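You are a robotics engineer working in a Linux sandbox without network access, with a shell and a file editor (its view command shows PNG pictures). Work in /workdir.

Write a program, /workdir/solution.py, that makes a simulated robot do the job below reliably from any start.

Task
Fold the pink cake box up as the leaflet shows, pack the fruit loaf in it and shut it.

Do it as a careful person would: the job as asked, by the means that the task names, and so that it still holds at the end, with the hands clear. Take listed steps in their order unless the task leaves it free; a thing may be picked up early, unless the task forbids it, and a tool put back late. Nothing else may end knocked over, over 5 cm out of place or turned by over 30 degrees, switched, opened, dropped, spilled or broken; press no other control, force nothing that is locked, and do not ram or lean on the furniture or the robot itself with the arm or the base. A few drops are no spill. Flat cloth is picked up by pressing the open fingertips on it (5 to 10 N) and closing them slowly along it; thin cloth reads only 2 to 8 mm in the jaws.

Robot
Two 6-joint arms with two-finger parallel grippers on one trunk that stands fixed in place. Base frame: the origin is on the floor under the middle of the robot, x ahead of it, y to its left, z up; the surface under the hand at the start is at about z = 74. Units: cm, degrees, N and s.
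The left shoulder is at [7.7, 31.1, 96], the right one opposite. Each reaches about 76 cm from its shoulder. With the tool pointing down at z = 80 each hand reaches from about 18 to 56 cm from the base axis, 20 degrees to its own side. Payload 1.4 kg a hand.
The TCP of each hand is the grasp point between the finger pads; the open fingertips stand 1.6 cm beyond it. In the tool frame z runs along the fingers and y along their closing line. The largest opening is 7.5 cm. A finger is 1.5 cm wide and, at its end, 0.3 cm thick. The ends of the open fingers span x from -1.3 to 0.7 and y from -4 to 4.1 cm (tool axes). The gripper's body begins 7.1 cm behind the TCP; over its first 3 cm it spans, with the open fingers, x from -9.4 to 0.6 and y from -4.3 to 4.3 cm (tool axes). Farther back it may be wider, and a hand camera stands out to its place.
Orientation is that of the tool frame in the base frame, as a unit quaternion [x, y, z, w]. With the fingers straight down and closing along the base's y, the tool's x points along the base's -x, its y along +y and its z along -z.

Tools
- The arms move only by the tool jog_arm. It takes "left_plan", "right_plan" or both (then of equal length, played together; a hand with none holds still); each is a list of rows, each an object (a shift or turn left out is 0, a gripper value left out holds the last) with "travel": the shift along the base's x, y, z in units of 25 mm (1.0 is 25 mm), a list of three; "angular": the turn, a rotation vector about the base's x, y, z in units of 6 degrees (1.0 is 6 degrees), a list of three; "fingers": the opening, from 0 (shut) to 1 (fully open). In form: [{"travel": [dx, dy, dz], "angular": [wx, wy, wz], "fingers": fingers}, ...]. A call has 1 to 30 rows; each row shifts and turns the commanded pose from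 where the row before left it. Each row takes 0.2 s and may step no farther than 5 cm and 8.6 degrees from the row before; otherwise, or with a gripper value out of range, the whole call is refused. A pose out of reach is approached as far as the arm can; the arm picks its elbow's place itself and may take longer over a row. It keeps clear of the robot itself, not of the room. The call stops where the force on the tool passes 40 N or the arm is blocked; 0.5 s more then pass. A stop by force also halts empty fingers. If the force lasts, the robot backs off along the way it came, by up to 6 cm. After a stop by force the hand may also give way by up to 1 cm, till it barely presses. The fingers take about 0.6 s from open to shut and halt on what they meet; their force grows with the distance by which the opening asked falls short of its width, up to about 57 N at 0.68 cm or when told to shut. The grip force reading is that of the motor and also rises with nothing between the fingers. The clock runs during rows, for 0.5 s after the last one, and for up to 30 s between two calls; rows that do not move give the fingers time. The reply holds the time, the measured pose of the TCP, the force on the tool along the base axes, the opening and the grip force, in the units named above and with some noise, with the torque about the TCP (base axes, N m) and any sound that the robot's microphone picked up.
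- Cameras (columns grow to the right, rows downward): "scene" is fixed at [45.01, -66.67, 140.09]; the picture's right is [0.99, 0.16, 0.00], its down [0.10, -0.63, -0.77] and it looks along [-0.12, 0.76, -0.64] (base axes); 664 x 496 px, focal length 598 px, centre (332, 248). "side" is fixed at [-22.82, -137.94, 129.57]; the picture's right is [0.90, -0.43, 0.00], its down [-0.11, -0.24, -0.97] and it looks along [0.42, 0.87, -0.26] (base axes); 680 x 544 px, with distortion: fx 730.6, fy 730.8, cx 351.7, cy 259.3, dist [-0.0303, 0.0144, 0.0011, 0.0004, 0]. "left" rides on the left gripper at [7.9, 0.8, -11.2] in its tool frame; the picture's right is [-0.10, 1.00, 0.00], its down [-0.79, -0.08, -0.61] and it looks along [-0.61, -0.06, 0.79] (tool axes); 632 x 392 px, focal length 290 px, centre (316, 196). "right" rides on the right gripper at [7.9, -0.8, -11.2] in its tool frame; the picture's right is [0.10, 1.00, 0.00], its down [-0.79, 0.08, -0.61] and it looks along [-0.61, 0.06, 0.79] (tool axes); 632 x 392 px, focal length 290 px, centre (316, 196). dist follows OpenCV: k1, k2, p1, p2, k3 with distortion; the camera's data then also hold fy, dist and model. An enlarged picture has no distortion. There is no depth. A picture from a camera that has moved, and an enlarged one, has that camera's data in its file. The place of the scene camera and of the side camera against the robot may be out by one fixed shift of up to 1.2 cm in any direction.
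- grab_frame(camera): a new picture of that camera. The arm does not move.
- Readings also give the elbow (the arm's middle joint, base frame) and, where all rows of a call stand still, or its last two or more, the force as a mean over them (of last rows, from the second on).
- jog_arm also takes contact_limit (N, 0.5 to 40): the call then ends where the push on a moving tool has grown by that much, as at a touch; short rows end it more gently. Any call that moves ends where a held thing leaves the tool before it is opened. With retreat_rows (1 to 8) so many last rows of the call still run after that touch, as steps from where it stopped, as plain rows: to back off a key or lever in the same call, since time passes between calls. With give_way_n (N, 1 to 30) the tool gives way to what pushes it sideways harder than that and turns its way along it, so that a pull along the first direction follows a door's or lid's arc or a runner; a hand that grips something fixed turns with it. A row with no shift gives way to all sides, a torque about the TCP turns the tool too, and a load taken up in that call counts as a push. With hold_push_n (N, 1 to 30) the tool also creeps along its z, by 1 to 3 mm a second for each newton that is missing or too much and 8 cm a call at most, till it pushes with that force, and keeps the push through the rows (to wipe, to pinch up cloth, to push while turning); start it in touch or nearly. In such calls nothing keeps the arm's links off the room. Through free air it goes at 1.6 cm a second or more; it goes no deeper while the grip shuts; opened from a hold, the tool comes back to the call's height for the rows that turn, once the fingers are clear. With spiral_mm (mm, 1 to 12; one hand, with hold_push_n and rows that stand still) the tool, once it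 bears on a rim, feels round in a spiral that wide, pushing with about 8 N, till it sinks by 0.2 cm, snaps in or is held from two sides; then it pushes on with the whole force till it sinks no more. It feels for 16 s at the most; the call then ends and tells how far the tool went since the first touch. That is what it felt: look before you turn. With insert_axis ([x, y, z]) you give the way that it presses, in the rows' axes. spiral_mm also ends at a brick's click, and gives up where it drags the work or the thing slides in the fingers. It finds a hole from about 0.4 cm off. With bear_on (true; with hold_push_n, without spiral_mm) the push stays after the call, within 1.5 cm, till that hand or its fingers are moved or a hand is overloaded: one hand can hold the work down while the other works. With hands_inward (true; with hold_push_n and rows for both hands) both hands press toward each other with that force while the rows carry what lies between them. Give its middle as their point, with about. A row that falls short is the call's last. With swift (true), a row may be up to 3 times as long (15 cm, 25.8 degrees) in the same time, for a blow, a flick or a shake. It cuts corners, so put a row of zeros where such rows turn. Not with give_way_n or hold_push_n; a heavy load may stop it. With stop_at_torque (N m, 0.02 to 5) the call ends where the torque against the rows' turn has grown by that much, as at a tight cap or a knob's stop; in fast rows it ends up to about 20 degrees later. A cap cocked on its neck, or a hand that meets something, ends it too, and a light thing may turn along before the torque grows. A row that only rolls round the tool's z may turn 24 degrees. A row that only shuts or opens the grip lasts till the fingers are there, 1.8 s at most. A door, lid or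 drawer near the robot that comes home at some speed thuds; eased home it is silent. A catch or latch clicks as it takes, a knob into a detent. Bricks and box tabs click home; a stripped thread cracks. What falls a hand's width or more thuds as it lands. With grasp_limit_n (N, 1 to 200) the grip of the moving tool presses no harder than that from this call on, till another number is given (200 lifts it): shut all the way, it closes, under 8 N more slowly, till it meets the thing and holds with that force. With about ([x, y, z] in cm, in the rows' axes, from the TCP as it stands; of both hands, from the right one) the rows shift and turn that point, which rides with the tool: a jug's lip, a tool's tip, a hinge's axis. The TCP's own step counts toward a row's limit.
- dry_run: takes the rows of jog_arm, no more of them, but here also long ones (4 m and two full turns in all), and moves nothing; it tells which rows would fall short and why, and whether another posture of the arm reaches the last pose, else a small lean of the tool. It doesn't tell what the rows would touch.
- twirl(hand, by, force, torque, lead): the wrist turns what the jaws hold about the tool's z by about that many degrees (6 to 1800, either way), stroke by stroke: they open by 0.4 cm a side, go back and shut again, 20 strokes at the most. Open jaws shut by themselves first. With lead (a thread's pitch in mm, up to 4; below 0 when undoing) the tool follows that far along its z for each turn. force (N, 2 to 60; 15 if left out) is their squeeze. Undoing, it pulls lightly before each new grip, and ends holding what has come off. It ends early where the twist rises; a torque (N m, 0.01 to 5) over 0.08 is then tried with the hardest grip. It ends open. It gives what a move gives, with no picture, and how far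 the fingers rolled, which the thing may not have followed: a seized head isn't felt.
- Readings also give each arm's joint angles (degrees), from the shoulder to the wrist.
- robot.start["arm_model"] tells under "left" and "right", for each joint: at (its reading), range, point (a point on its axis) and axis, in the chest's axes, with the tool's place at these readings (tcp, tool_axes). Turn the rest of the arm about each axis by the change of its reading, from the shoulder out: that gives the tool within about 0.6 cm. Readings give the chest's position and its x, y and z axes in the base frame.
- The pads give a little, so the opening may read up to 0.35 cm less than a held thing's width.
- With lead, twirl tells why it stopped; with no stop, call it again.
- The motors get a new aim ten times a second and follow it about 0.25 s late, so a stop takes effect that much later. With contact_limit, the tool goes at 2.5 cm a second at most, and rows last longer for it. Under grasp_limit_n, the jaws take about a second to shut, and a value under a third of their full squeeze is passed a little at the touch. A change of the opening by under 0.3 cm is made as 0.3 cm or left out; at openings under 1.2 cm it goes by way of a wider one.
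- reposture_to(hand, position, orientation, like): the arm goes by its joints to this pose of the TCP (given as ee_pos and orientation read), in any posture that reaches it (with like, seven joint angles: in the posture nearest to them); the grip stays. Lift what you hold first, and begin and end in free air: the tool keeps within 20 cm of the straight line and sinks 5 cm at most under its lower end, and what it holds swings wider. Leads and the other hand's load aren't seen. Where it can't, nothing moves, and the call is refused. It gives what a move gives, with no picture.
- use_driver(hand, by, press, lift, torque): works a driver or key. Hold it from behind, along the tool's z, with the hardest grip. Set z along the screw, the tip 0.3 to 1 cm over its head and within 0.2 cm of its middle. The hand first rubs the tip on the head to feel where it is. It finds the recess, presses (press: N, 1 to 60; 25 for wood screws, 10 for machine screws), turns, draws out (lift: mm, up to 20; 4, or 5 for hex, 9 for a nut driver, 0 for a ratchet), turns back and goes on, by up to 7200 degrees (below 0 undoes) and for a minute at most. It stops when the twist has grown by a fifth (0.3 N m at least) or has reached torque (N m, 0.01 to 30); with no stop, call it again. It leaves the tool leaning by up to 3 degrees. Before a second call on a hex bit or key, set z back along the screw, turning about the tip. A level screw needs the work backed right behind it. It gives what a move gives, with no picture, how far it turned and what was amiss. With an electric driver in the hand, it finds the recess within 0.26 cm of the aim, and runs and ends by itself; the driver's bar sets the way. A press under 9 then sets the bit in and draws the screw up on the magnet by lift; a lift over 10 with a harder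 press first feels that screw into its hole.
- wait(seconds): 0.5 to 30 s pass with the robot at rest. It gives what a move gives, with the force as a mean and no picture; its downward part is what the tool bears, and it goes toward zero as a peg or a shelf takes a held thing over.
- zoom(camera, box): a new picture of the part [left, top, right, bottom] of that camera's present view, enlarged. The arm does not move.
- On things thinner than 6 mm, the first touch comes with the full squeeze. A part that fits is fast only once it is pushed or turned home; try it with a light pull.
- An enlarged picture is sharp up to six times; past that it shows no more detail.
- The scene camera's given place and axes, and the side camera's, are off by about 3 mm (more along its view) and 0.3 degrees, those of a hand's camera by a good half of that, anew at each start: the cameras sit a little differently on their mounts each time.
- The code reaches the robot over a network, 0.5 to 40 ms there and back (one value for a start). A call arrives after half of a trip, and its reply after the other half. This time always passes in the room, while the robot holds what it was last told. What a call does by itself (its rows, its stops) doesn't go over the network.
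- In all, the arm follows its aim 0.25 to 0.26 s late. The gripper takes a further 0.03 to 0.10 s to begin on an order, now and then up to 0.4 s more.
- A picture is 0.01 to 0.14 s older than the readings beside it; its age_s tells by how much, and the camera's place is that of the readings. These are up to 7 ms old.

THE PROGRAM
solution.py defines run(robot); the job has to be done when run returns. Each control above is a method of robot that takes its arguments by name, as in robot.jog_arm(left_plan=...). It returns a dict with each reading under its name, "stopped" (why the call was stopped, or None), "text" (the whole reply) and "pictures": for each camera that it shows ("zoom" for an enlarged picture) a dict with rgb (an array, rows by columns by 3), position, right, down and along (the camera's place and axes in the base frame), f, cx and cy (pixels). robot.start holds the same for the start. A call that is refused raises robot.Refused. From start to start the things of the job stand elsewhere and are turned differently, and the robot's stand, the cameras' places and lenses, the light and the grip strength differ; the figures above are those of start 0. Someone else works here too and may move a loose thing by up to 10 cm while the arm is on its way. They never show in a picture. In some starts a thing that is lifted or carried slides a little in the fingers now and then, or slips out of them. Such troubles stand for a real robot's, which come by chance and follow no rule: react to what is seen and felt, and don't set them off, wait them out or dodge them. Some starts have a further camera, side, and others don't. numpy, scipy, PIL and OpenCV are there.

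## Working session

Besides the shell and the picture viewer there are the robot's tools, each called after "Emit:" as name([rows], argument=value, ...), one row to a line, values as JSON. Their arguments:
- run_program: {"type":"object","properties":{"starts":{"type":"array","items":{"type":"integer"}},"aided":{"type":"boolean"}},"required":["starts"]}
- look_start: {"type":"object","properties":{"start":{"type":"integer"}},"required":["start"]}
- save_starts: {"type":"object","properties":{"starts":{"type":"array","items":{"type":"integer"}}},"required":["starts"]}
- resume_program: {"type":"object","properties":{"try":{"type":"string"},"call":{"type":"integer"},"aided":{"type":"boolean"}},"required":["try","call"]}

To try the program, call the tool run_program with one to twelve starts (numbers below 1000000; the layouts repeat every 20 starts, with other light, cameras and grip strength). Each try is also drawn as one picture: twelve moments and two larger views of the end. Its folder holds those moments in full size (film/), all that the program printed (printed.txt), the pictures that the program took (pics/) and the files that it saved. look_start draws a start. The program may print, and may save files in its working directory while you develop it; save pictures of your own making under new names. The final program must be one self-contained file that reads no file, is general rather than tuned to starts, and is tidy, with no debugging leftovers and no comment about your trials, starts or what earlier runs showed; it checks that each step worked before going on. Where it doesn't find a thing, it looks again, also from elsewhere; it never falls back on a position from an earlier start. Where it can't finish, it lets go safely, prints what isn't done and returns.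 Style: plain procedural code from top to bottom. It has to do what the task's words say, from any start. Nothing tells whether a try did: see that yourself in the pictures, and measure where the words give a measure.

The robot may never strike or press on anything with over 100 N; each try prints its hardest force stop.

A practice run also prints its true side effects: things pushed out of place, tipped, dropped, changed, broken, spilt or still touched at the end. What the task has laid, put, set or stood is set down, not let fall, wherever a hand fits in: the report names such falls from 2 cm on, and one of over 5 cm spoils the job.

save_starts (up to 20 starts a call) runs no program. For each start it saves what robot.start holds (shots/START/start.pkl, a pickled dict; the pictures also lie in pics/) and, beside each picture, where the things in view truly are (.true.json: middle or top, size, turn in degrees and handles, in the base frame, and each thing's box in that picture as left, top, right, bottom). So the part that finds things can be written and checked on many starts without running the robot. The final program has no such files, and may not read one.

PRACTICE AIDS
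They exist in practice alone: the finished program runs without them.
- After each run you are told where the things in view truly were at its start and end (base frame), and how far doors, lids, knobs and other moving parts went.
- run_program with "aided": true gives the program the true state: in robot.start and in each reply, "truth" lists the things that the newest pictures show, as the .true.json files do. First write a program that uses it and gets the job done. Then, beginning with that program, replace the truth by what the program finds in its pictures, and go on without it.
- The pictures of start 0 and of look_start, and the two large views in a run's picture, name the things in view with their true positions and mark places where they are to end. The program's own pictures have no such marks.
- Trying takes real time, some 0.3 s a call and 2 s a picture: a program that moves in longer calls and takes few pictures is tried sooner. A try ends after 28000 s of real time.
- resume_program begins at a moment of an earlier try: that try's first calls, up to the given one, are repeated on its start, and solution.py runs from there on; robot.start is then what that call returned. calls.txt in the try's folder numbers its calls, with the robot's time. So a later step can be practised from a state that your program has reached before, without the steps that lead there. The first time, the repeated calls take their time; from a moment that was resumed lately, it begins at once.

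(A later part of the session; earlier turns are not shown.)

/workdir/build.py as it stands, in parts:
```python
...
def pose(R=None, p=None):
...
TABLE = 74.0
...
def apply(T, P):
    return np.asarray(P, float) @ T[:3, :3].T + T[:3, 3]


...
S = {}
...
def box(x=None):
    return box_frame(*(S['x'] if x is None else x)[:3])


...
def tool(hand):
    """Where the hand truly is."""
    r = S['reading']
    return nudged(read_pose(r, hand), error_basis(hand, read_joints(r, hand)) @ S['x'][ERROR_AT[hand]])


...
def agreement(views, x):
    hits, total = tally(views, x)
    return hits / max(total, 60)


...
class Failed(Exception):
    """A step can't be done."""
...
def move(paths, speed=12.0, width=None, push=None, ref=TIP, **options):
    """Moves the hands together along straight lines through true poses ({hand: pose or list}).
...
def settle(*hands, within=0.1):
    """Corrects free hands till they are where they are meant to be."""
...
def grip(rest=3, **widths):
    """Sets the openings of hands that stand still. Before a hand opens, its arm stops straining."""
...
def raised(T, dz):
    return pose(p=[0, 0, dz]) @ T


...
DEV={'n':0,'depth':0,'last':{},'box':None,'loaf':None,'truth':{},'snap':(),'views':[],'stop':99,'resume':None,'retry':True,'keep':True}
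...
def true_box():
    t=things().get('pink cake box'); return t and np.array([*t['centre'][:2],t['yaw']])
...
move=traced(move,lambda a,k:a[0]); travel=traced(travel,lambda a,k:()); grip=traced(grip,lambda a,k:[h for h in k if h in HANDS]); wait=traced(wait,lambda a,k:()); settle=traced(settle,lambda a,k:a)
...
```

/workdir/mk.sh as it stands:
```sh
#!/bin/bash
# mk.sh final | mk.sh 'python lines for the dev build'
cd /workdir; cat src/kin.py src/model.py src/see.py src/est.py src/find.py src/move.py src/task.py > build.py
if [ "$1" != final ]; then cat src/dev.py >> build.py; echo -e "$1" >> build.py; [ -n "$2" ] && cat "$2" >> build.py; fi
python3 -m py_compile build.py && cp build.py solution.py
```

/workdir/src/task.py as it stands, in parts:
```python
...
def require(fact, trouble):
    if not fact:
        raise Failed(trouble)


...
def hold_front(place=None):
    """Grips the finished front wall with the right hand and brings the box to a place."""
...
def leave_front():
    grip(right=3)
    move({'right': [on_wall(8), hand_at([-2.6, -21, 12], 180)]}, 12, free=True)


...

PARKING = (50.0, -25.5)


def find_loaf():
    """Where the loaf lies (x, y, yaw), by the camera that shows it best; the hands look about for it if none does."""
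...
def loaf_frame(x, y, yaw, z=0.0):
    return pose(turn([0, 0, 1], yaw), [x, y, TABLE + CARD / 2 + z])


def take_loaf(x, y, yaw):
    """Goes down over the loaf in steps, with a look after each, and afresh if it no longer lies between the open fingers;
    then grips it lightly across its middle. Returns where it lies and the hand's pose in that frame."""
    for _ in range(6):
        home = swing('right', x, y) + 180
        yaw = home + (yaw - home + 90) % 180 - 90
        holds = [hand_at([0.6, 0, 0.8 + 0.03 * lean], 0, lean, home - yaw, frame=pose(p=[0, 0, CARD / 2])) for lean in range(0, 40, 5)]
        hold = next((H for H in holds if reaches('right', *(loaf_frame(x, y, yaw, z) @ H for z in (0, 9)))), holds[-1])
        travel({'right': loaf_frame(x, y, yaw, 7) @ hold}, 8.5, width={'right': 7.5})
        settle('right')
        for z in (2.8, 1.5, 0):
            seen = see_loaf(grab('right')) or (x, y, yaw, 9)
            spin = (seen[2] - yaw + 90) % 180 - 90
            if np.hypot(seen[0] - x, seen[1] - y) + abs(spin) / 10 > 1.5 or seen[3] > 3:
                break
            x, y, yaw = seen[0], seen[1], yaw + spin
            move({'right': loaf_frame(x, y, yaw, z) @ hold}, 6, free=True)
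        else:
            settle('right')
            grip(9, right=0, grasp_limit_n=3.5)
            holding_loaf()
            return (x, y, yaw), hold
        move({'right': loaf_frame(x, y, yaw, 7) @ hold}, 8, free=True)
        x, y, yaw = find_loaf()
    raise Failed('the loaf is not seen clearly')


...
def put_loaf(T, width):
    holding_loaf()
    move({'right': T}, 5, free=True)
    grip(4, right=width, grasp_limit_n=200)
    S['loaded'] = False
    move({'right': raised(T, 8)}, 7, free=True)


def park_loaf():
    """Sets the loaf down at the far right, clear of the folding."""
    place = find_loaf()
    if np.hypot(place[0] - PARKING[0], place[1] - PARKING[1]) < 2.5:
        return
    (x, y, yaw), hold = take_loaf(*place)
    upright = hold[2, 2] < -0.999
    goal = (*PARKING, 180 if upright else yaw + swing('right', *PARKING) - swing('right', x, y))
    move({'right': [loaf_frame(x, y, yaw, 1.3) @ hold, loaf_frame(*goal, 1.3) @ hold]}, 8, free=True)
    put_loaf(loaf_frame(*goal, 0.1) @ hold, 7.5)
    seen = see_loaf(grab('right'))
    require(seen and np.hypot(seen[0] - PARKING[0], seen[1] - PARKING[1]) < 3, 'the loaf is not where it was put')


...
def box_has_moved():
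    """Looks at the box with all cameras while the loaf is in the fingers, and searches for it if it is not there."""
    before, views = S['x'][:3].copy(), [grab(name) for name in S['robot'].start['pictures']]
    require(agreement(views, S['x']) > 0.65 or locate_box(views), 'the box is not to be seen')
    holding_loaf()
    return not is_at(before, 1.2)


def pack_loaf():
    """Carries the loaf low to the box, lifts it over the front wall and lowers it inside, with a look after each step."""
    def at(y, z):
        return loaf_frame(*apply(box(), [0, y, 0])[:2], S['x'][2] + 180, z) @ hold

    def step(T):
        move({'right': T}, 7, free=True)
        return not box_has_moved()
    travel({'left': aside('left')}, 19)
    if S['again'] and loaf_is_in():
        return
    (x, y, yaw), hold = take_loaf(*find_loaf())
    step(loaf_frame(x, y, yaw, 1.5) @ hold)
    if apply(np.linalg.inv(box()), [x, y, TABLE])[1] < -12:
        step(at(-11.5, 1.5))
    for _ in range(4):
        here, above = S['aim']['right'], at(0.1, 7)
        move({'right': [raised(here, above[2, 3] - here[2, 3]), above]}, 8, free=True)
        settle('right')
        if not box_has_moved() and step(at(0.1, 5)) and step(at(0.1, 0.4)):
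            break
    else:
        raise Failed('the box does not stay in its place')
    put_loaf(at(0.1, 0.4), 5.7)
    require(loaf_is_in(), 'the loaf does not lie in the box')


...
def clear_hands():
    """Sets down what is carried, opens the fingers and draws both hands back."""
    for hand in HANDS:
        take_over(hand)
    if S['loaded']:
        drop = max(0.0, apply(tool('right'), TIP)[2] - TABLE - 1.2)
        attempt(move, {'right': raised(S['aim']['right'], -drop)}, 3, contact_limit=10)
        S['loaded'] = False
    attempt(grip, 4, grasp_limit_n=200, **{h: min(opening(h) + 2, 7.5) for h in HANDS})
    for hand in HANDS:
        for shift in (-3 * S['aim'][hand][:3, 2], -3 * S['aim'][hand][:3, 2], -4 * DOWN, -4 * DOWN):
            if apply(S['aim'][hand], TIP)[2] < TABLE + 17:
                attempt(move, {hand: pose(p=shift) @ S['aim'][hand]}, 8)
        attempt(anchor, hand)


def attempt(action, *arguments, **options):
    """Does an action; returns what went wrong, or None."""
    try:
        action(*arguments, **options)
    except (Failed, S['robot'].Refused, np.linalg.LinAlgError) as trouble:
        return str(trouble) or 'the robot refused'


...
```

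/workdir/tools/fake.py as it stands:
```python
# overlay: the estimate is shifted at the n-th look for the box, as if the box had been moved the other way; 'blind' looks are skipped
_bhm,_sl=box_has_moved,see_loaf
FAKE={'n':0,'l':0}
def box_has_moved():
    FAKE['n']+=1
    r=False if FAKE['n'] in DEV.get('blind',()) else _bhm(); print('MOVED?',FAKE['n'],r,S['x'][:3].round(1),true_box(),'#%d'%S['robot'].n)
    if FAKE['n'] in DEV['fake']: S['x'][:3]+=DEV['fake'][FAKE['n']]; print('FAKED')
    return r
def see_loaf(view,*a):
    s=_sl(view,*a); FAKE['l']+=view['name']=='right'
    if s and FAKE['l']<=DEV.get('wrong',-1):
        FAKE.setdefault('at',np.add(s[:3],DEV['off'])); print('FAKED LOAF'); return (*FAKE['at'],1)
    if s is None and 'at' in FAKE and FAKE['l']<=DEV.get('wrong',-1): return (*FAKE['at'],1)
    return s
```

View /workdir/v/a.png

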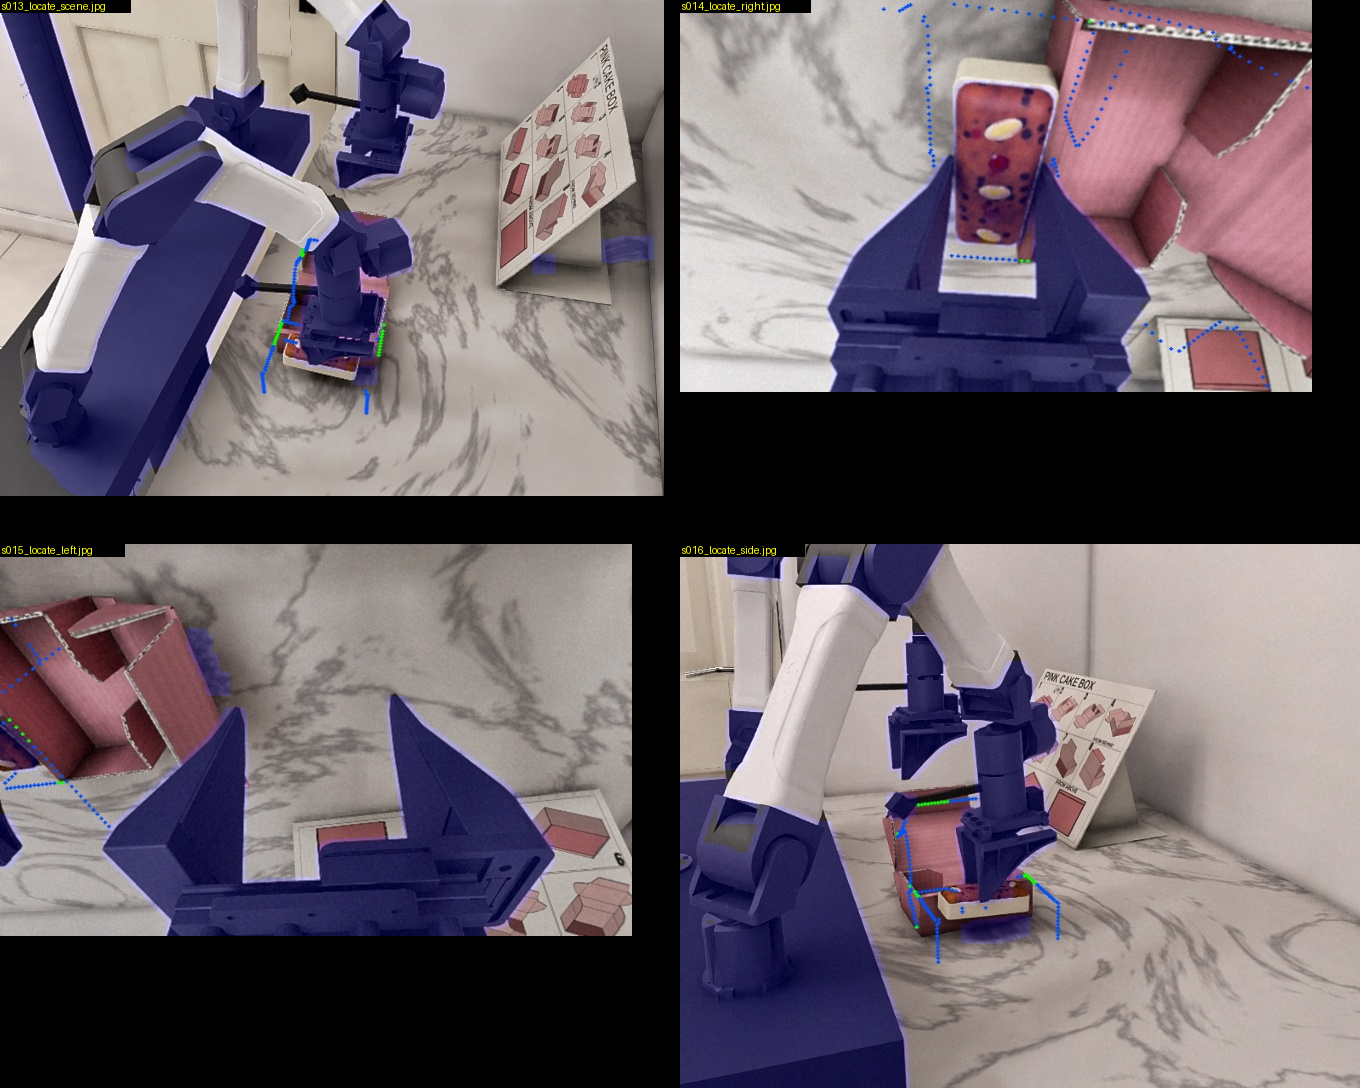

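```bash
cd /workdir && python3 - <<'EOF'
p='src/task.py'; s=open(p).read()
def sub(a,b):
    global s
    assert s.count(a)==1,(a,s.count(a))
    s=s.replace(a,b)
sub("PARKING = (50.0, -25.5)\n","PARKING = (50.0, -25.5)\nOVER_WALLS = 8.6\n")
sub("[0.6, 0, 0.8 + 0.03 * lean]","[0.6, 0, 0.6 + 0.03 * lean]")
sub("for z in (2.8, 1.5, 0):","for z in (3, 1.7, 0):")
sub("""            move({'right': loaf_frame(x, y, yaw, z) @ hold}, 6, free=True)
        else:
            settle('right')
            grip(9, right=0, grasp_limit_n=3.5)
""","""            move({'right': loaf_frame(x, y, yaw, z) @ hold}, 6, free=True)
            require(tool('right')[2, 3] - S['aim']['right'][2, 3] < 1.2, 'the fingers stand on something')
        else:
            settle('right')
            grip(9, right=0, grasp_limit_n=3.5)
            S['taken at'] = S['aim']['right']
""")
sub("""def park_loaf():""","""def lift_loaf_over(T):
    \"\"\"Takes the loaf up, higher than the walls, and across till it is above a pose.\"\"\"
    here, above = S['aim']['right'], raised(T, OVER_WALLS)
    move({'right': [raised(here, above[2, 3] - here[2, 3]), above]}, 8, free=True)
    settle('right')


def put_loaf_back():
    lift_loaf_over(S['taken at'])
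    put_loaf(raised(S['taken at'], 0.1), 7.5)


def park_loaf():""")
sub("agreement(views, S['x']) > 0.65 or","agreement(views, S['x']) > 0.55 or")
sub("""    (x, y, yaw), hold = take_loaf(*find_loaf())
    step(""","""    place = find_loaf()
    across, along, _ = apply(np.linalg.inv(box()), [*place[:2], TABLE])
    if abs(across) < 14 and -10.5 < along < -4:
        hold_front((*apply(box(), [0, 4, 0])[:2], S['x'][2]))
        leave_front()
    (x, y, yaw), hold = take_loaf(*place)
    step(""")
sub("""        here, above = S['aim']['right'], at(0.1, 7)
        move({'right': [raised(here, above[2, 3] - here[2, 3]), above]}, 8, free=True)
        settle('right')
        if not""","""        lift_loaf_over(at(0.1, 0))
        if not""")
sub('''lowers it inside, with a look after each step."""
    def at(y, z):''','''lowers it inside, with a look after each step.
    If the loaf lies too near the wall for a finger, the box is first drawn away from it."""
    def at(y, z):''')
sub("""    if S['loaded']:
        drop =""","""    if S['loaded'] and attempt(put_loaf_back) and S['loaded']:
        drop =""")
open(p,'w').write(s)
EOF
sed -n '/^def clear_hands/,/^def attempt/p' src/task.py
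./mk.sh "DEV.update(keep=True,retry=True,stop=15,resume=(106,),fake={2:(1,-7.6,5)},blind=(3,),wrong=2,off=(1,3.5,10))" tools/fake.py
```

```text
def clear_hands():
    """Sets down what is carried, opens the fingers and draws both hands back."""
    for hand in HANDS:
        take_over(hand)
    if S['loaded'] and attempt(put_loaf_back) and S['loaded']:
        drop = max(0.0, apply(tool('right'), TIP)[2] - TABLE - 1.2)
        attempt(move, {'right': raised(S['aim']['right'], -drop)}, 3, contact_limit=10)
        S['loaded'] = False
    attempt(grip, 4, grasp_limit_n=200, **{h: min(opening(h) + 2, 7.5) for h in HANDS})
    for hand in HANDS:
        for shift in (-3 * S['aim'][hand][:3, 2], -3 * S['aim'][hand][:3, 2], -4 * DOWN, -4 * DOWN):
            if apply(S['aim'][hand], TIP)[2] < TABLE + 17:
                attempt(move, {hand: pose(p=shift) @ S['aim'][hand]}, 8)
        attempt(anchor, hand)


def attempt(action, *arguments, **options):
```

Emit:
resume_program(try="106_start111", call=350, aided=true)

```text
start 111: the program ran to its end; ended at 682 s after 76 calls; force stops 0; side effects: none; picture: runs/110_start111/film.png
truly, at the start (base frame, cm): pink cake box middle [35.8, 15.4, 74.1], turned -114.0 degrees; fruit loaf middle [37.1, -12.5, 75.5], turned -129.0 degrees; pink cake box inside top [36.0, 15.3, 74.3], turned -114.0 degrees; pink cake box left front ear middle [33.0, 27.9, 74.1], turned to -0.0 degrees (shut 90.0, open 0.0); pink cake box left side middle [40.1, 24.8, 74.1], turned to -0.0 degrees (shut 90.0, open 0.0); pink cake box front wall middle [28.7, 18.6, 74.1], turned to -0.0 degrees (shut 90.0, open 0.0); pink cake box left back ear middle [47.1, 21.6, 74.1], turned to 0.0 degrees (shut 90.0, open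 0.0); pink cake box wall top middle [26.0, 19.8, 74.1], turned to -0.0 degrees (shut 90.0, open 0.0); pink cake box inner wall middle [23.3, 21.0, 74.1], turned to -0.0 degrees (shut 90.0, open 0.0); pink cake box back wall middle [43.0, 12.1, 74.1], turned to -0.0 degrees (shut 90.0, open 0.0); pink cake box left lid wing middle [53.5, 17.2, 74.1], turned to 0.0 degrees (shut 90.0, open 0.0); pink cake box right front ear middle [24.5, 9.2, 74.1], turned to -0.0 degrees (shut 90.0, open 0.0); pink cake box right side middle [31.6, 6.0, 74.1], turned to -0.0 degrees (shut 90.0, open 0.0); pink cake box lid middle [49.6, 9.1, 74.1], turned to -0.0 degrees (shut 90.0, open 0.0); pink cake box right back ear middle [38.6, 2.8, 74.1], turned to 0.0 degrees (shut 90.0, open 0.0); cake box leaflet middle [64.9, 40.3, 87.3], turned -85.0 degrees
truly, at the end (base frame, cm): pink cake box middle [32.7, -1.4, 74.1], turned 0.0 degrees; fruit loaf middle [32.9, -1.4, 75.8], turned 180.0 degrees; pink cake box inside top [32.7, -1.3, 74.3], turned 0.0 degrees; pink cake box wall top middle [32.7, -6.3, 79.4], turned to 91.4 degrees (shut 90.0, open 0.0); pink cake box inner wall middle [32.7, -5.9, 76.8], turned to 87.8 degrees (shut 90.0, open 0.0); pink cake box front wall middle [32.7, -6.6, 76.8], turned to 89.5 degrees (shut 90.0, open 0.0); pink cake box left back ear middle [28.0, 3.3, 76.8], turned to 91.4 degrees (shut 90.0, open 0.0); pink cake box right back ear middle [37.4, 3.3, 76.8], turned to 91.4 degrees (shut 90.0, open 0.0); pink cake box left side middle [25.0, -1.4, 76.8], turned to 90.0 degrees (shut 90.0, open 0.0); pink cake box right side middle [40.3, -1.5, 76.8], turned to 89.7 degrees (shut 90.0, open 0.0); pink cake box back wall middle [32.7, 5.7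, 75.9], turned to 40.9 degrees (shut 90.0, open 0.0); pink cake box lid flap middle [32.8, 14.0, 85.9], turned to 66.5 degrees (shut 90.0, open 0.0); pink cake box lid middle [32.8, 11.2, 80.7], turned to 0.5 degrees (shut 90.0, open 0.0); pink cake box left lid wing middle [25.6, 10.3, 82.2], turned to 91.9 degrees (shut 90.0, open 0.0); pink cake box right lid wing middle [39.9, 10.2, 82.2], turned to 92.3 degrees (shut 90.0, open 0.0); cake box leaflet middle [64.9, 40.3, 87.3], turned -85.0 degrees
truly, parts that move: pink cake box left front ear turns from 90 (shut) to 0 (open) degrees: -0 at the start, -0 to 89.6 on the way, 89.6 at the end; pink cake box left side turns from 90 (shut) to 0 (open) degrees: -0 at the start, -0 to 90 on the way, 90 at the end; pink cake box front wall turns from 90 (shut) to 0 (open) degrees: -0 at the start, -0 to 89.5 on the way, 89.5 at the end; pink cake box left back ear turns from 90 (shut) to 0 (open) degrees: 0 at the start, 0 to 91.4 on the way, 91.4 at the end; pink cake box wall top turns from 90 (shut) to 0 (open) degrees: -0 at the start, -0 to 91.4 on the way, 91.4 at the end; pink cake box inner wall turns from 90 (shut) to 0 (open) degrees: -0 at the start, -0 to 87.8 on the way, 87.8 at the end; pink cake box back wall turns from 90 (shut) to 0 (open) degrees: -0 at the start, -0 to 40.9 on the way, 40.9 at the end; pink cake box left lid wing turns from 90 (shut) to 0 (open) degrees: 0 at the start, 0 to 91.9 on the way, 91.9 at the end
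```

```bash
cd /workdir; cut -c1-150 runs/110_start111/log.txt | grep -v '^LOAF' | head -60
```

```text
RESUME (np.float64(0.05009999999999896), '/workdir/runs/106_start111/cp_14.pkl', 14)
STEP 14 pack the loaf #350 t621
 t pack_loaf:1552 #353 t625 | box [32.5 -1.8 -2. ] | loaf [50.8 -25.4 -178. 1.5]
FAKED LOAF
FAKED LOAF
 t take_loaf:1466 #359 t630 
 s take_loaf:1467 #362 t633 | r tip [19.2 -19.2 7.7] off [0. 0.1 -0.2] F [-5. -2. -0.] w 7.49
FAKED LOAF
 m take_loaf:1474 #364 t635 | r tip [19.2 -19.1 3.8] off [0. 0.1 -0.1] F [1. -1. 2.] w 7.49
 m take_loaf:1482 #366 t636 | r tip [19.1 -19.1 7.7] off [-0. 0.2 -0.2] F [-1. -1. -2.] w 7.49
 t take_loaf:1466 #372 t640 
 s take_loaf:1467 #375 t643 | r tip [18.5 -23.2 7.9] off [0. 0.1 0.1] F [7. 1. -1.] w 7.49
 m take_loaf:1474 #377 t644 | r tip [18.8 -23. 4. ] off [0.2 0.2 0.1] F [1. -1. 2.] w 7.49
 m take_loaf:1474 #379 t645 | r tip [18.8 -23. 2.6] off [0.3 0.1 0.1] F [0. 0. 2.] w 7.49
 m take_loaf:1474 #381 t646 | r tip [18.6 -23. 0.9] off [0.1 0. 0.1] F [1. -1. 2.] w 7.49
 s take_loaf:1477 #384 t649 | r tip [18.3 -23.1 0.8] off [-0.2 0. -0.1] F [7. 1. -1.] w 7.49
 g take_loaf:1478 #385 t653 | loaf [50.8 -25.5 -177. 1.5] | r tip [18.4 -23.1 0.8] off [-0. -0.1 -0.1] F [7. 0. 1.] w 4.45
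 m step:1550 #386 t654 | loaf [50.4 -25.5 -177. 2.7] | r tip [18.1 -23.2 2. ] off [-0.3 -0.1 -0.4] F [-0. -0. -4.] w 4.45
MOVED? 1 False [33.  -2.  -2.5] [32.5 -1.8 -2. ] #390
 m step:1550 #391 t659 | loaf [32.1 -13.4 178. 2.9] | r tip [-0.8 -11.6 2.2] off [-0.2 -0.1 -0.2] F [5. 2. -3.] w 4.45
MOVED? 2 False [33.  -2.  -2.5] [32.5 -1.8 -2. ] #395
FAKED
 m lift_loaf_over:1503 #396 t661 | loaf [33.7 -9.3 -178. 9.7] | r tip [-0.8 0.1 9.1] off [-0.2 -0. -0.4] F [-4. -3. -3.] w 4.45
 s lift_loaf_over:1504 #399 t664 | loaf [33.7 -9.2 -177. 10.1] | r tip [-0.7 0.1 9.5] off [-0.1 0. 0. ] F [-4. -2. -1.] w 4.45
MOVED? 3 False [34.  -9.6  2.5] [32.5 -1.8 -2. ] #399
 m step:1550 #400 t666 | box [32.7 -1.5 -1. ] | loaf [33.6 -9.4 -177. 6.2] | r tip [-0.8 -0.1 5.6] off [-0.2 -0.2 -0.3] F [1. 0. 1.] w 4.45
LOOK 12 locate:True #404 agree 78/126 58/58 109/116 91/102 err [ 0.5 -0.1 -0.5] inner 92/88 cpu 2.7
MOVED? 4 True [33.2 -1.5 -0.5] [32.7 -1.4  0. ] #404
 m lift_loaf_over:1503 #405 t671 | box [32.7 -1.4 0. ] | loaf [33. -1.2 180. 10. ] | r tip [-0.6 0.1 9.5] off [-0. 0. -0.] F [-4. -5. -2.] w 4.45
 s lift_loaf_over:1504 #405 t671 | r tip [-0.6 0.1 9.5] off [-0. 0. -0.] F [-4. -5. -2.] w 4.45
MOVED? 5 False [33.2 -1.5 -0.5] [32.7 -1.4  0. ] #409
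 m step:1550 #410 t673 | loaf [33. -1.3 180. 6.3] | r tip [-0.6 0.1 5.7] off [0. 0. -0.2] F [0. -0. 1.] w 4.45
MOVED? 6 False [33.2 -1.5 -0.5] [32.7 -1.4  0. ] #414
 m step:1550 #415 t675 | loaf [32.9 -1.4 180. 1.9] | r tip [-0.8 0. 1.4] off [-0.2 -0.1 0.1] F [1. -1. 1.] w 4.45
MOVED? 7 False [33.2 -1.5 -0.5] [32.7 -1.4  0. ] #419
 m put_loaf:1494 #420 t676 | r tip [-0.8 0. 1.3] off [-0.2 -0.1 0.1] F [-0. -1. 2.] w 4.45
 g put_loaf:1495 #422 t678 | r tip [-0.8 0. 1.4] off [-0.2 -0.1 0.1] F [-0. 0. -0.] w 5.74
 m put_loaf:1497 #423 t680 | r tip [-0.5 0.1 9.4] off [0.1 0. 0.1] F [0. 0. -2.] w 5.74
 t loaf_is_in:1527 #425 t682 
LOOK 16 loaf_is_in:1528 #426 agree 88/88 err [ 0.5 -0.2 -0.4] inner 92/88 cpu 0.1
STOP 15 #426 t682
END back 41 bearL 91 bearR 91 fearL 90 fearR 90 flap 66 front 90 inner 88 lid 0 sideL 90 sideR 90 top 91 wingL 92 wingR 92 box [32.7 -1.4  0. ] loaf [
```

```bash
cd /workdir && python3 - <<'EOF'
p='src/task.py'; s=open(p).read()
a="""above]}, 8, free=True)
    settle('right')


def put_loaf_back"""
assert s.count(a)==1
s=s.replace(a,"""above]}, 8, free=True)


def put_loaf_back""")
open(p,'w').write(s)
EOF
cat > /tmp/fake2.py <<'EOF'
_bhm=box_has_moved
FAKE={'n':0}
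def box_has_moved():
    FAKE['n']+=1
    r=_bhm(); print('MOVED?',FAKE['n'],r,'%.2f'%agreement(DEV['views'][-len(S['robot'].start['pictures']):],S['x']),S['x'][:3].round(1),true_box(),'#%d'%S['robot'].n)
    if FAKE['n']==5: raise Failed('forced')
    if FAKE['n']==7:
        T=pose(p=2.8*box()[:3,1])@S['aim']['right']; move({'right':T},4); put_loaf(raised(T,-1.4),5.2); raise Failed('forced 2')
    return r
EOF
./mk.sh "DEV.update(keep=False,retry=True,resume=(106,))" /tmp/fake2.py
```

```text
(no output)
```

Emit:
resume_program(try="106_start111", call=350, aided=true)

```text
start 111: the program ran to its end; ended at 883 s after 260 calls; force stops 0; side effects: none; picture: runs/111_start111/film.png
truly, at the start (base frame, cm): pink cake box middle [35.8, 15.4, 74.1], turned -114.0 degrees; fruit loaf middle [37.1, -12.5, 75.5], turned -129.0 degrees; pink cake box inside top [36.0, 15.3, 74.3], turned -114.0 degrees; pink cake box left front ear middle [33.0, 27.9, 74.1], turned to -0.0 degrees (shut 90.0, open 0.0); pink cake box left side middle [40.1, 24.8, 74.1], turned to -0.0 degrees (shut 90.0, open 0.0); pink cake box front wall middle [28.7, 18.6, 74.1], turned to -0.0 degrees (shut 90.0, open 0.0); pink cake box left back ear middle [47.1, 21.6, 74.1], turned to 0.0 degrees (shut 90.0, open 0.0); pink cake box wall top middle [26.0, 19.8, 74.1], turned to -0.0 degrees (shut 90.0, open 0.0); pink cake box inner wall middle [23.3, 21.0, 74.1], turned to -0.0 degrees (shut 90.0, open 0.0); pink cake box back wall middle [43.0, 12.1, 74.1], turned to -0.0 degrees (shut 90.0, open 0.0); pink cake box left lid wing middle [53.5, 17.2, 74.1], turned to 0.0 degrees (shut 90.0, open 0.0); pink cake box right front ear middle [24.5, 9.2,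 74.1], turned to -0.0 degrees (shut 90.0, open 0.0); pink cake box right side middle [31.6, 6.0, 74.1], turned to -0.0 degrees (shut 90.0, open 0.0); pink cake box lid middle [49.6, 9.1, 74.1], turned to -0.0 degrees (shut 90.0, open 0.0); pink cake box right back ear middle [38.6, 2.8, 74.1], turned to 0.0 degrees (shut 90.0, open 0.0); cake box leaflet middle [64.9, 40.3, 87.3], turned -85.0 degrees
truly, at the end (base frame, cm): pink cake box middle [32.3, -2.1, 74.1], turned -3.0 degrees; fruit loaf middle [32.2, -1.9, 75.8], turned 177.0 degrees; pink cake box inside top [32.3, -1.9, 74.3], turned -3.0 degrees; pink cake box wall top middle [32.0, -6.9, 79.5], turned to 89.3 degrees (shut 90.0, open 0.0); pink cake box front wall middle [32.0, -7.2, 76.8], turned to 89.5 degrees (shut 90.0, open 0.0); pink cake box inner wall middle [32.0, -6.5, 76.8], turned to 89.9 degrees (shut 90.0, open 0.0); pink cake box lid flap middle [32.1, -6.1, 77.1], turned to 86.3 degrees (shut 90.0, open 0.0); pink cake box left side middle [24.6, -1.7, 76.8], turned to 89.9 degrees (shut 90.0, open 0.0); pink cake box lid middle [32.3, -1.4, 79.4], turned to 93.4 degrees (shut 90.0, open 0.0); pink cake box left lid wing middle [25.1, -1.2, 77.6], turned to 90.2 degrees (shut 90.0, open 0.0); pink cake box right side middle [39.9, -2.5, 76.8], turned to 89.8 degrees (shut 90.0, open 0.0); pink cake box right lid wing middle [39.4, -1.9, 77.6], turned to 91.3 degrees (shut 90.0, open 0.0); pink cake box left back ear middle [27.8, 3.0, 76.8], turned to 89.9 degrees (shut 90.0, open 0.0); pink cake box back wall middle [32.5, 3.2, 76.8], turned to 87.7 degrees (shut 90.0, open 0.0); pink cake box right back ear middle [37.2, 2.5, 76.8], turned to 89.7 degrees (shut 90.0, open 0.0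)
truly, parts that move: pink cake box left front ear turns from 90 (shut) to 0 (open) degrees: -0 at the start, -0 to 89.6 on the way, 89.6 at the end; pink cake box left side turns from 90 (shut) to 0 (open) degrees: -0 at the start, -0 to 90 on the way, 89.9 at the end; pink cake box front wall turns from 90 (shut) to 0 (open) degrees: -0 at the start, -0 to 89.7 on the way, 89.5 at the end; pink cake box left back ear turns from 90 (shut) to 0 (open) degrees: 0 at the start, 0 to 91.4 on the way, 89.9 at the end; pink cake box wall top turns from 90 (shut) to 0 (open) degrees: -0 at the start, -0 to 91.4 on the way, 89.3 at the end; pink cake box inner wall turns from 90 (shut) to 0 (open) degrees: -0 at the start, -0 to 90.3 on the way, 89.9 at the end; pink cake box back wall turns from 90 (shut) to 0 (open) degrees: -0 at the start, -0 to 90.5 on the way, 87.7 at the end; pink cake box left lid wing turns from 90 (shut) to 0 (open) degrees: 0 at the start, 0 to 91.9 on the way, 90.2 at the end
```

```bash
cd /workdir; sed -n '1,/STEP 15/p' runs/111_start111/log.txt | cut -c1-130 | grep -E 'MOVED|TROUBLE|box \[|loaf \[|LOOK' | head -60; sed -n 205,245p runs/103_start111/calls.txt | cut -c1-200
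```

```text
 t pack_loaf:1551 #353 t625 | box [32.5 -1.8 -2. ] | loaf [50.8 -25.4 -178. 1.5]
 g take_loaf:1478 #372 t644 | loaf [50.8 -25.4 -177. 1.5] | r tip [18. -23.1 0.6] off [-0.4 0. -0.2] F [8. 2. 0.] w 4.51
 m step:1549 #373 t645 | loaf [50.9 -25.4 -177. 3. ] | r tip [18.2 -23. 2.1] off [-0.2 0. -0.2] F [-0. -0. -4.] w 4.51
MOVED? 1 False 0.89 [33.  -2.  -2.5] [32.5 -1.8 -2. ] #377
 m step:1549 #378 t649 | loaf [32.6 -13.2 178. 3.6] | r tip [-0.7 -11.4 2.7] off [-0.1 0.1 0.3] F [4. 2. -4.] w 4.51
MOVED? 2 False 0.89 [33.  -2.  -2.5] [32.5 -1.8 -2. ] #382
 m lift_loaf_over:1503 #383 t653 | loaf [32.9 -1.7 177. 10. ] | r tip [-0.9 0. 9.3] off [-0.3 -0.1 -0.2] F [-5. -5. -2.] w 4.51
MOVED? 3 False 0.87 [33.  -2.  -2.5] [32.5 -1.8 -2. ] #387
 m step:1549 #388 t654 | loaf [33. -1.6 177. 6.3] | r tip [-0.8 0.2 5.6] off [-0.2 0.1 -0.3] F [1. -0. 1.] w 4.51
MOVED? 4 False 0.81 [33.  -2.  -2.5] [32.5 -1.8 -2. ] #392
 m step:1549 #393 t656 | loaf [32.8 -1.8 177. 1.8] | r tip [-1.1 -0.1 1.1] off [-0.5 -0.2 -0.2] F [1. 0. 4.] w 4.51
MOVED? 5 False 0.79 [33.  -2.  -2.5] [32.5 -1.8 -2. ] #397
TROUBLE pack_loaf () forced #397
 m lift_loaf_over:1503 #398 t662 | loaf [51.2 -25.1 -177. 9.6] | r tip [18.5 -22.9 8.8] off [0.1 0.2 -0.7] F [-7. -1. -2.] w 4.51
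 m put_loaf:1494 #399 t665 | loaf [51.2 -25.1 -177. 1.5] | r tip [18.3 -22.9 0.6] off [-0.1 0.1 -0.4] F [-0. 0. 4.] w 4.51
TROUBLE g ({'right': array([[ -1.  ,  -0.05,   0.09,  49.79],
TROUBLE g ({'right': array([[ -1.  ,  -0.05,   0.09,  50.05],
TROUBLE g ({'right': array([[ -1.  ,  -0.05,   0.09,  50.05],
LOOK 7 locate:True #414 agree 45/49 85/87 194/200 101/107 err [ 0.5 -0.2 -0.5] inner 92/88 cpu 2.8
LOOK 11 loaf_is_in:1527 #420 agree 78/80 err [ 0.5 -0.2 -0.5] inner 92/88 cpu 0.1
 m step:1549 #439 t709 | loaf [50.8 -24.9 -177. 2.5] | r tip [18.7 -22.5 2. ] off [-0.2 0.1 -0.4] F [0. -0. -3.] w 4.51
MOVED? 6 False 0.88 [33.  -2.  -2.5] [32.5 -1.8 -2. ] #443
 m step:1549 #444 t714 | loaf [32.2 -13.1 178. 3.1] | r tip [-0.6 -11.3 2.6] off [-0. 0.2 0.2] F [4. 2. -3.] w 4.51
MOVED? 7 False 0.89 [33.  -2.  -2.5] [32.5 -1.8 -2. ] #448
 m box_has_moved:1789 #449 t715 | loaf [32. -10.7 178. 2.6] | r tip [-0.9 -8.9 2.2] off [-0.3 -0.2 -0.2] F [-3. -3. 1.] w 4.51
 m put_loaf:1494 #450 t716 | box [32.5 -1.6 -3. ] | loaf [31.9 -10.8 177. 1.5] | r tip [-1. -9. 1.1] off [-0.4 -0.3 0.1] F [1. -1.
 g put_loaf:1495 #452 t718 | box [32.5 -1.3 -3. ] | r tip [-1. -9. 1.1] off [-0.4 -0.3 0.1] F [2. -1. 0.] w 5.22
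 m put_loaf:1497 #453 t720 | loaf [32. -10.6 178. 1.5] | r tip [-0.6 -8.7 9.1] off [0. 0. 0.1] F [2. -0. -2.] w 5.22
TROUBLE pack_loaf () forced 2 #453
LOOK 19 locate:True #468 agree 43/49 85/87 194/200 93/96 err [ 0.5 -0.1 -0. ] inner 92/88 cpu 2.8
LOOK 23 loaf_is_in:1527 #474 agree 81/90 err [ 0.5 -0.1  0. ] inner 92/88 cpu 0.1
LOOK 28 hold_front:1035 #480 agree 107/117 err [ 0.5 -0.1  0.1] inner 92/88 cpu 0.1
 g hold_front:1038 #484 t751 inner 89 | box [32.6 -1. -3. ] | r tip [-2.5 -4.7 3.4] off [0.1 0. 0. ] F [-3. -3. 0.] w 0.88
 m slide_held:1004 #487 t755 | box [33. 2.8 -3. ] | r tip [-2.5 -0.8 3.6] off [0.1 -0. 0.2] F [-4. -5. 1.] w 0.88
LOOK 29 hold_front:1045 #491 agree 82/82 err [0.4 0.  0.2]  cpu 0.2
 m step:1549 #511 t781 | loaf [32.2 -10.5 178. 2.9] | r tip [-0.9 -13.7 2.2] off [0.1 0.1 -0.1] F [0. -0. -3.] w 4.61
MOVED? 8 False 0.87 [33.3  2.9 -2.8] [32.9  2.9 -3. ] #515
 m step:1549 #516 t783 | loaf [32.7 -8.3 178. 2.8] | r tip [-0.7 -11.4 2.1] off [-0.1 0.1 -0.1] F [-4. -4. -0.] w 4.61
MOVED? 9 False 0.86 [33.3  2.9 -2.8] [32.9  2.9 -3. ] #520
 m lift_loaf_over:1503 #521 t786 | loaf [33.1 3.4 178. 10. ] | r tip [-0.8 0.2 9.4] off [-0.2 0.1 0. ] F [-6. -8. -3.] w 4.61
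MOVED? 10 False 0.89 [33.3  2.9 -2.8] [32.9  2.9 -3. ] #525
 m step:1549 #526 t788 | loaf [33.1 3.4 178. 6.2] | r tip [-0.8 0.2 5.6] off [-0.2 0.1 -0.2] F [1. 0. -0.] w 4.61
MOVED? 11 False 0.85 [33.3  2.9 -2.8] [32.9  2.9 -3. ] #530
 m step:1549 #531 t790 | loaf [32.9 3.2 178. 1.8] | r tip [-1. 0.1 1.2] off [-0.4 -0. 0.1] F [0. 0. 4.] w 4.61
MOVED? 12 False 0.84 [33.3  2.9 -2.8] [32.9  2.9 -3. ] #535
LOOK 33 loaf_is_in:1527 #542 agree 80/86 err [ 0.5 -0.1  0.2]  cpu 0.1
205 355.8 s jog_arm
206 356.9 s jog_arm
207 359.1 s jog_arm
208 361.1 s jog_arm
209 362.0 s jog_arm
210 362.9 s jog_arm
211 364.1 s jog_arm
212 365.2 s jog_arm
213 366.3 s jog_arm
214 367.1 s jog_arm
215 368.2 s jog_arm
216 368.9 s jog_arm
217 370.1 s jog_arm
218 372.0 s jog_arm
219 373.3 s jog_arm
220 373.3 s grab_frame
221 374.6 s jog_arm
222 376.5 s jog_arm
223 379.1 s jog_arm
224 380.0 s jog_arm
225 381.1 s jog_arm
226 383.3 s jog_arm
227 384.8 s jog_arm
228 385.7 s jog_arm
229 386.7 s jog_arm
230 387.9 s jog_arm
231 388.7 s jog_arm
232 389.9 s jog_arm
233 390.6 s jog_arm
234 391.9 s jog_arm
235 393.4 s jog_arm
236 394.6 s jog_arm
237 395.7 s jog_arm
238 397.0 s jog_arm
239 397.8 s reposture_to
240 398.9 s jog_arm
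241 400.0 s jog_arm
242 401.4 s jog_arm
243 402.7 s jog_arm
244 403.4 s reposture_to
245 404.4 s jog_arm
```

```bash
cd /workdir && cat > tools/stub.py <<'EOF'
def run(robot):
    s=robot.start
    print('\n'.join(l for l in s['text'].split('\n') if not l.startswith(('truth','[','{',' ','chest'))))
    for c in ('right','scene','side','left'):
        try: r=robot.grab_frame(camera=c)
        except Exception as e: print(c,e); continue
        print(c,{t['name'][14:] or t['name']:(t.get('now'),t.get('centre'),t.get('tilt')) for t in r.get('truth',[]) if t['name'] in ('pink cake box','pink cake box wall top','pink cake box inner wall','pink cake box front wall')})
EOF
cp tools/stub.py solution.py; cat runs/103_start111/printed.txt | head; ls runs/103_start111/pics | grep png | tr '\n' ' '
```

```text
The box is folded, packed and shut.
000_left.png 000_right.png 000_scene.png 000_side.png 001_scene.png 002_right.png 003_side.png 009_right.png 017_right.png 031_right.png 045_scene.png 046_right.png 047_left.png 048_side.png 060_scene.png 061_right.png 062_left.png 063_side.png 068_left.png 069_right.png 089_left.png 090_right.png 095_left.png 096_right.png 115_left.png 116_right.png 120_left.png 121_right.png 143_left.png 144_right.png 148_left.png 149_right.png 170_left.png 171_right.png 175_right.png 184_right.png 188_right.png 202_left.png 203_right.png 235_right.png 255_right.png 284_scene.png 285_right.png 286_left.png 287_side.png 291_right.png 298_right.png 312_left.png 313_right.png 316_right.png 329_left.png 330_right.png 344_left.png 345_right.png 348_right.png 361_right.png 365_left.png 366_right.png 378_left.png 379_right.png 383_right.png 387_left.png 388_right.png 400_left.png 401_right.png 409_right.png 413_left.png 414_right.png 431_left.png 432_right.png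 436_scene.png 437_right.png 438_side.png 445_right.png 462_right.png 472_left.png 473_right.png 476_left.png 477_right.png 483_right.png 485_right.png 487_right.png 489_right.png 491_right.png 493_right.png 510_left.png 511_right.png 
```

Emit:
resume_program(try="103_start111", call=234, aided=true)

```text
start 111: the program ran to its end; ended at 392 s after 4 calls; force stops 1, the hardest at 40 N; side effects: cake box front is still touched; cake box inner is still touched; picture: runs/112_start111/film.png
truly, at the start (base frame, cm): pink cake box middle [35.8, 15.4, 74.1], turned -114.0 degrees; fruit loaf middle [37.1, -12.5, 75.5], turned -129.0 degrees; pink cake box inside top [36.0, 15.3, 74.3], turned -114.0 degrees; pink cake box left front ear middle [33.0, 27.9, 74.1], turned to -0.0 degrees (shut 90.0, open 0.0); pink cake box left side middle [40.1, 24.8, 74.1], turned to -0.0 degrees (shut 90.0, open 0.0); pink cake box front wall middle [28.7, 18.6, 74.1], turned to -0.0 degrees (shut 90.0, open 0.0); pink cake box left back ear middle [47.1, 21.6, 74.1], turned to 0.0 degrees (shut 90.0, open 0.0); pink cake box wall top middle [26.0, 19.8, 74.1], turned to -0.0 degrees (shut 90.0, open 0.0); pink cake box inner wall middle [23.3, 21.0, 74.1], turned to -0.0 degrees (shut 90.0, open 0.0); pink cake box back wall middle [43.0, 12.1, 74.1], turned to -0.0 degrees (shut 90.0, open 0.0); pink cake box left lid wing middle [53.5, 17.2, 74.1], turned to 0.0 degrees (shut 90.0, open 0.0); pink cake box right front ear middle [24.5, 9.2, 74.1], turned to -0.0 degrees (shut 90.0, open 0.0); pink cake box right side middle [31.6, 6.0, 74.1], turned to -0.0 degrees (shut 90.0, open 0.0); pink cake box lid middle [49.6, 9.1, 74.1], turned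 to -0.0 degrees (shut 90.0, open 0.0); pink cake box right back ear middle [38.6, 2.8, 74.1], turned to 0.0 degrees (shut 90.0, open 0.0); cake box leaflet middle [64.9, 40.3, 87.3], turned -85.0 degrees
truly, at the end (base frame, cm): pink cake box middle [37.1, -3.4, 74.2], turned 2.0 degrees; fruit loaf middle [50.0, -25.5, 75.5], turned -177.0 degrees; pink cake box inside top [37.1, -3.2, 74.3], turned 2.0 degrees; pink cake box left front ear middle [32.6, -8.4, 76.8], turned to 89.6 degrees (shut 90.0, open 0.0); pink cake box front wall middle [37.3, -8.5, 76.8], turned to 89.6 degrees (shut 90.0, open 0.0); pink cake box inner wall middle [37.3, -7.9, 76.9], turned to 99.6 degrees (shut 90.0, open 0.0); pink cake box wall top middle [37.3, -8.2, 79.5], turned to 80.8 degrees (shut 90.0, open 0.0); pink cake box left side middle [29.5, -3.7, 76.8], turned to 89.3 degrees (shut 90.0, open 0.0); pink cake box right side middle [44.8, -3.1, 76.8], turned to 89.6 degrees (shut 90.0, open 0.0); pink cake box lid middle [36.5, 11.7, 74.2], turned to -0.0 degrees (shut 90.0, open 0.0); pink cake box left back ear middle [28.7, 4.0, 76.8], turned to -8.8 degrees (shut 90.0, open 0.0); pink cake box back wall middle [36.8, 4.4, 74.2], turned to -0.0 degrees (shut 90.0, open 0.0); pink cake box left lid wing middle [27.5, 11.6, 74.2], turned to 0.2 degrees (shut 90.0, open 0.0); pink cake box lid flap middle [36.2, 18.6, 74.2], turned to 0.1 degrees (shut 90.0, open 0.0); pink cake box right back ear middle [45.1, 4.6, 76.8], turned to -12.7 degrees (shut 90.0, open 0.0); pink cake box right lid wing middle [45.5, 12.3, 74.2], turned to 0.4 degrees (shut 90.0, open 0.0)
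truly, parts that move: pink cake box left front ear turns from 90 (shut) to 0 (open) degrees: -0 at the start, -21.6 to 145.4 on the way, 89.6 at the end; pink cake box left side turns from 90 (shut) to 0 (open) degrees: -0 at the start, -0 to 144 on the way, 89.3 at the end; pink cake box front wall turns from 90 (shut) to 0 (open) degrees: -0 at the start, -2.2 to 90.6 on the way, 89.6 at the end; pink cake box left back ear turns from 90 (shut) to 0 (open) degrees: 0 at the start, -21.6 to 0.1 on the way, -8.8 at the end; pink cake box wall top turns from 90 (shut) to 0 (open) degrees: -0 at the start, -0 to 97.5 on the way, 80.8 at the end; pink cake box inner wall turns from 90 (shut) to 0 (open) degrees: -0 at the start, -0 to 109.6 on the way, 99.6 at the end; pink cake box back wall turns from 90 (shut) to 0 (open) degrees: -0 at the start, -0.3 to 1.1 on the way, -0 at the end; pink cake box left lid wing turns from 90 (shut) to 0 (open) degrees: 0 at the start, 0 to 0.2 on the way, 0.2 at the end
clock: 391.9
left_ee_pos: [34.28, 10.9, 85.83]
left_orientation: [0.042, 0.999, 0.017, 0.007]
left_force: [-0.3, 0.3, 1.0]
left_mean force: [0.0, 0.08, -0.19]
left_torque: [-0.03, 0.0, 0.0]
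left_width: 0.0
left_gripper_force: 41.2
left_joint angles: [31.7, 28.7, 0.0, 96.6, 55.0, 92.1, 26.9]
left_elbow: [18.5, 22.29, 119.21]
right_ee_pos: [35.08, -9.41, 76.15]
right_orientation: [0.005, 0.998, -0.028, -0.051]
right_force: [-0.2, 0.3, -0.3]
right_mean force: [-0.45, -0.46, 0.42]
right_torque: [0.04, -0.02, 0.01]
right_width: 0.9
right_gripper_force: 20.4
right_joint angles: [31.4, 47.1, 0.0, 91.5, 48.0, 89.7, 31.9]
right_elbow: [24.2, -18.9, 114.02]
left joints allow a turn about the tool's z of: [150.0, -90.0]
right joints allow a turn about the tool's z of: [80.0, -150.0]
stops so far: 1, the hardest at 40 N
right {'pink cake box': (None, [37.1, -3.4, 74.2], 0), 'front wall': (89.6, [37.3, -8.5, 76.8], None), 'inner wall': (99.6, [37.3, -7.9, 76.9], None), 'wall top': (80.8, [37.3, -8.2, 79.5], None)}
scene {'pink cake box': (None, [37.1, -3.4, 74.2], 0), 'front wall': (89.6, [37.3, -8.5, 76.8], None), 'inner wall': (99.6, [37.3, -7.9, 76.9], None), 'wall top': (80.8, [37.3, -8.2, 79.5], None)}
side {'pink cake box': (None, [37.1, -3.4, 74.2], 0), 'front wall': (89.6, [37.3, -8.5, 76.8], None), 'inner wall': (99.6, [37.3, -7.9, 76.9], None), 'wall top': (80.8, [37.3, -8.2, 79.5], None)}
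left {'pink cake box': (None, [37.1, -3.4, 74.2], 0), 'front wall': (89.6, [37.3, -8.5, 76.8], None), 'inner wall': (99.6, [37.3, -7.9, 76.9], None), 'wall top': (80.8, [37.3, -8.2, 79.5], None)}
```

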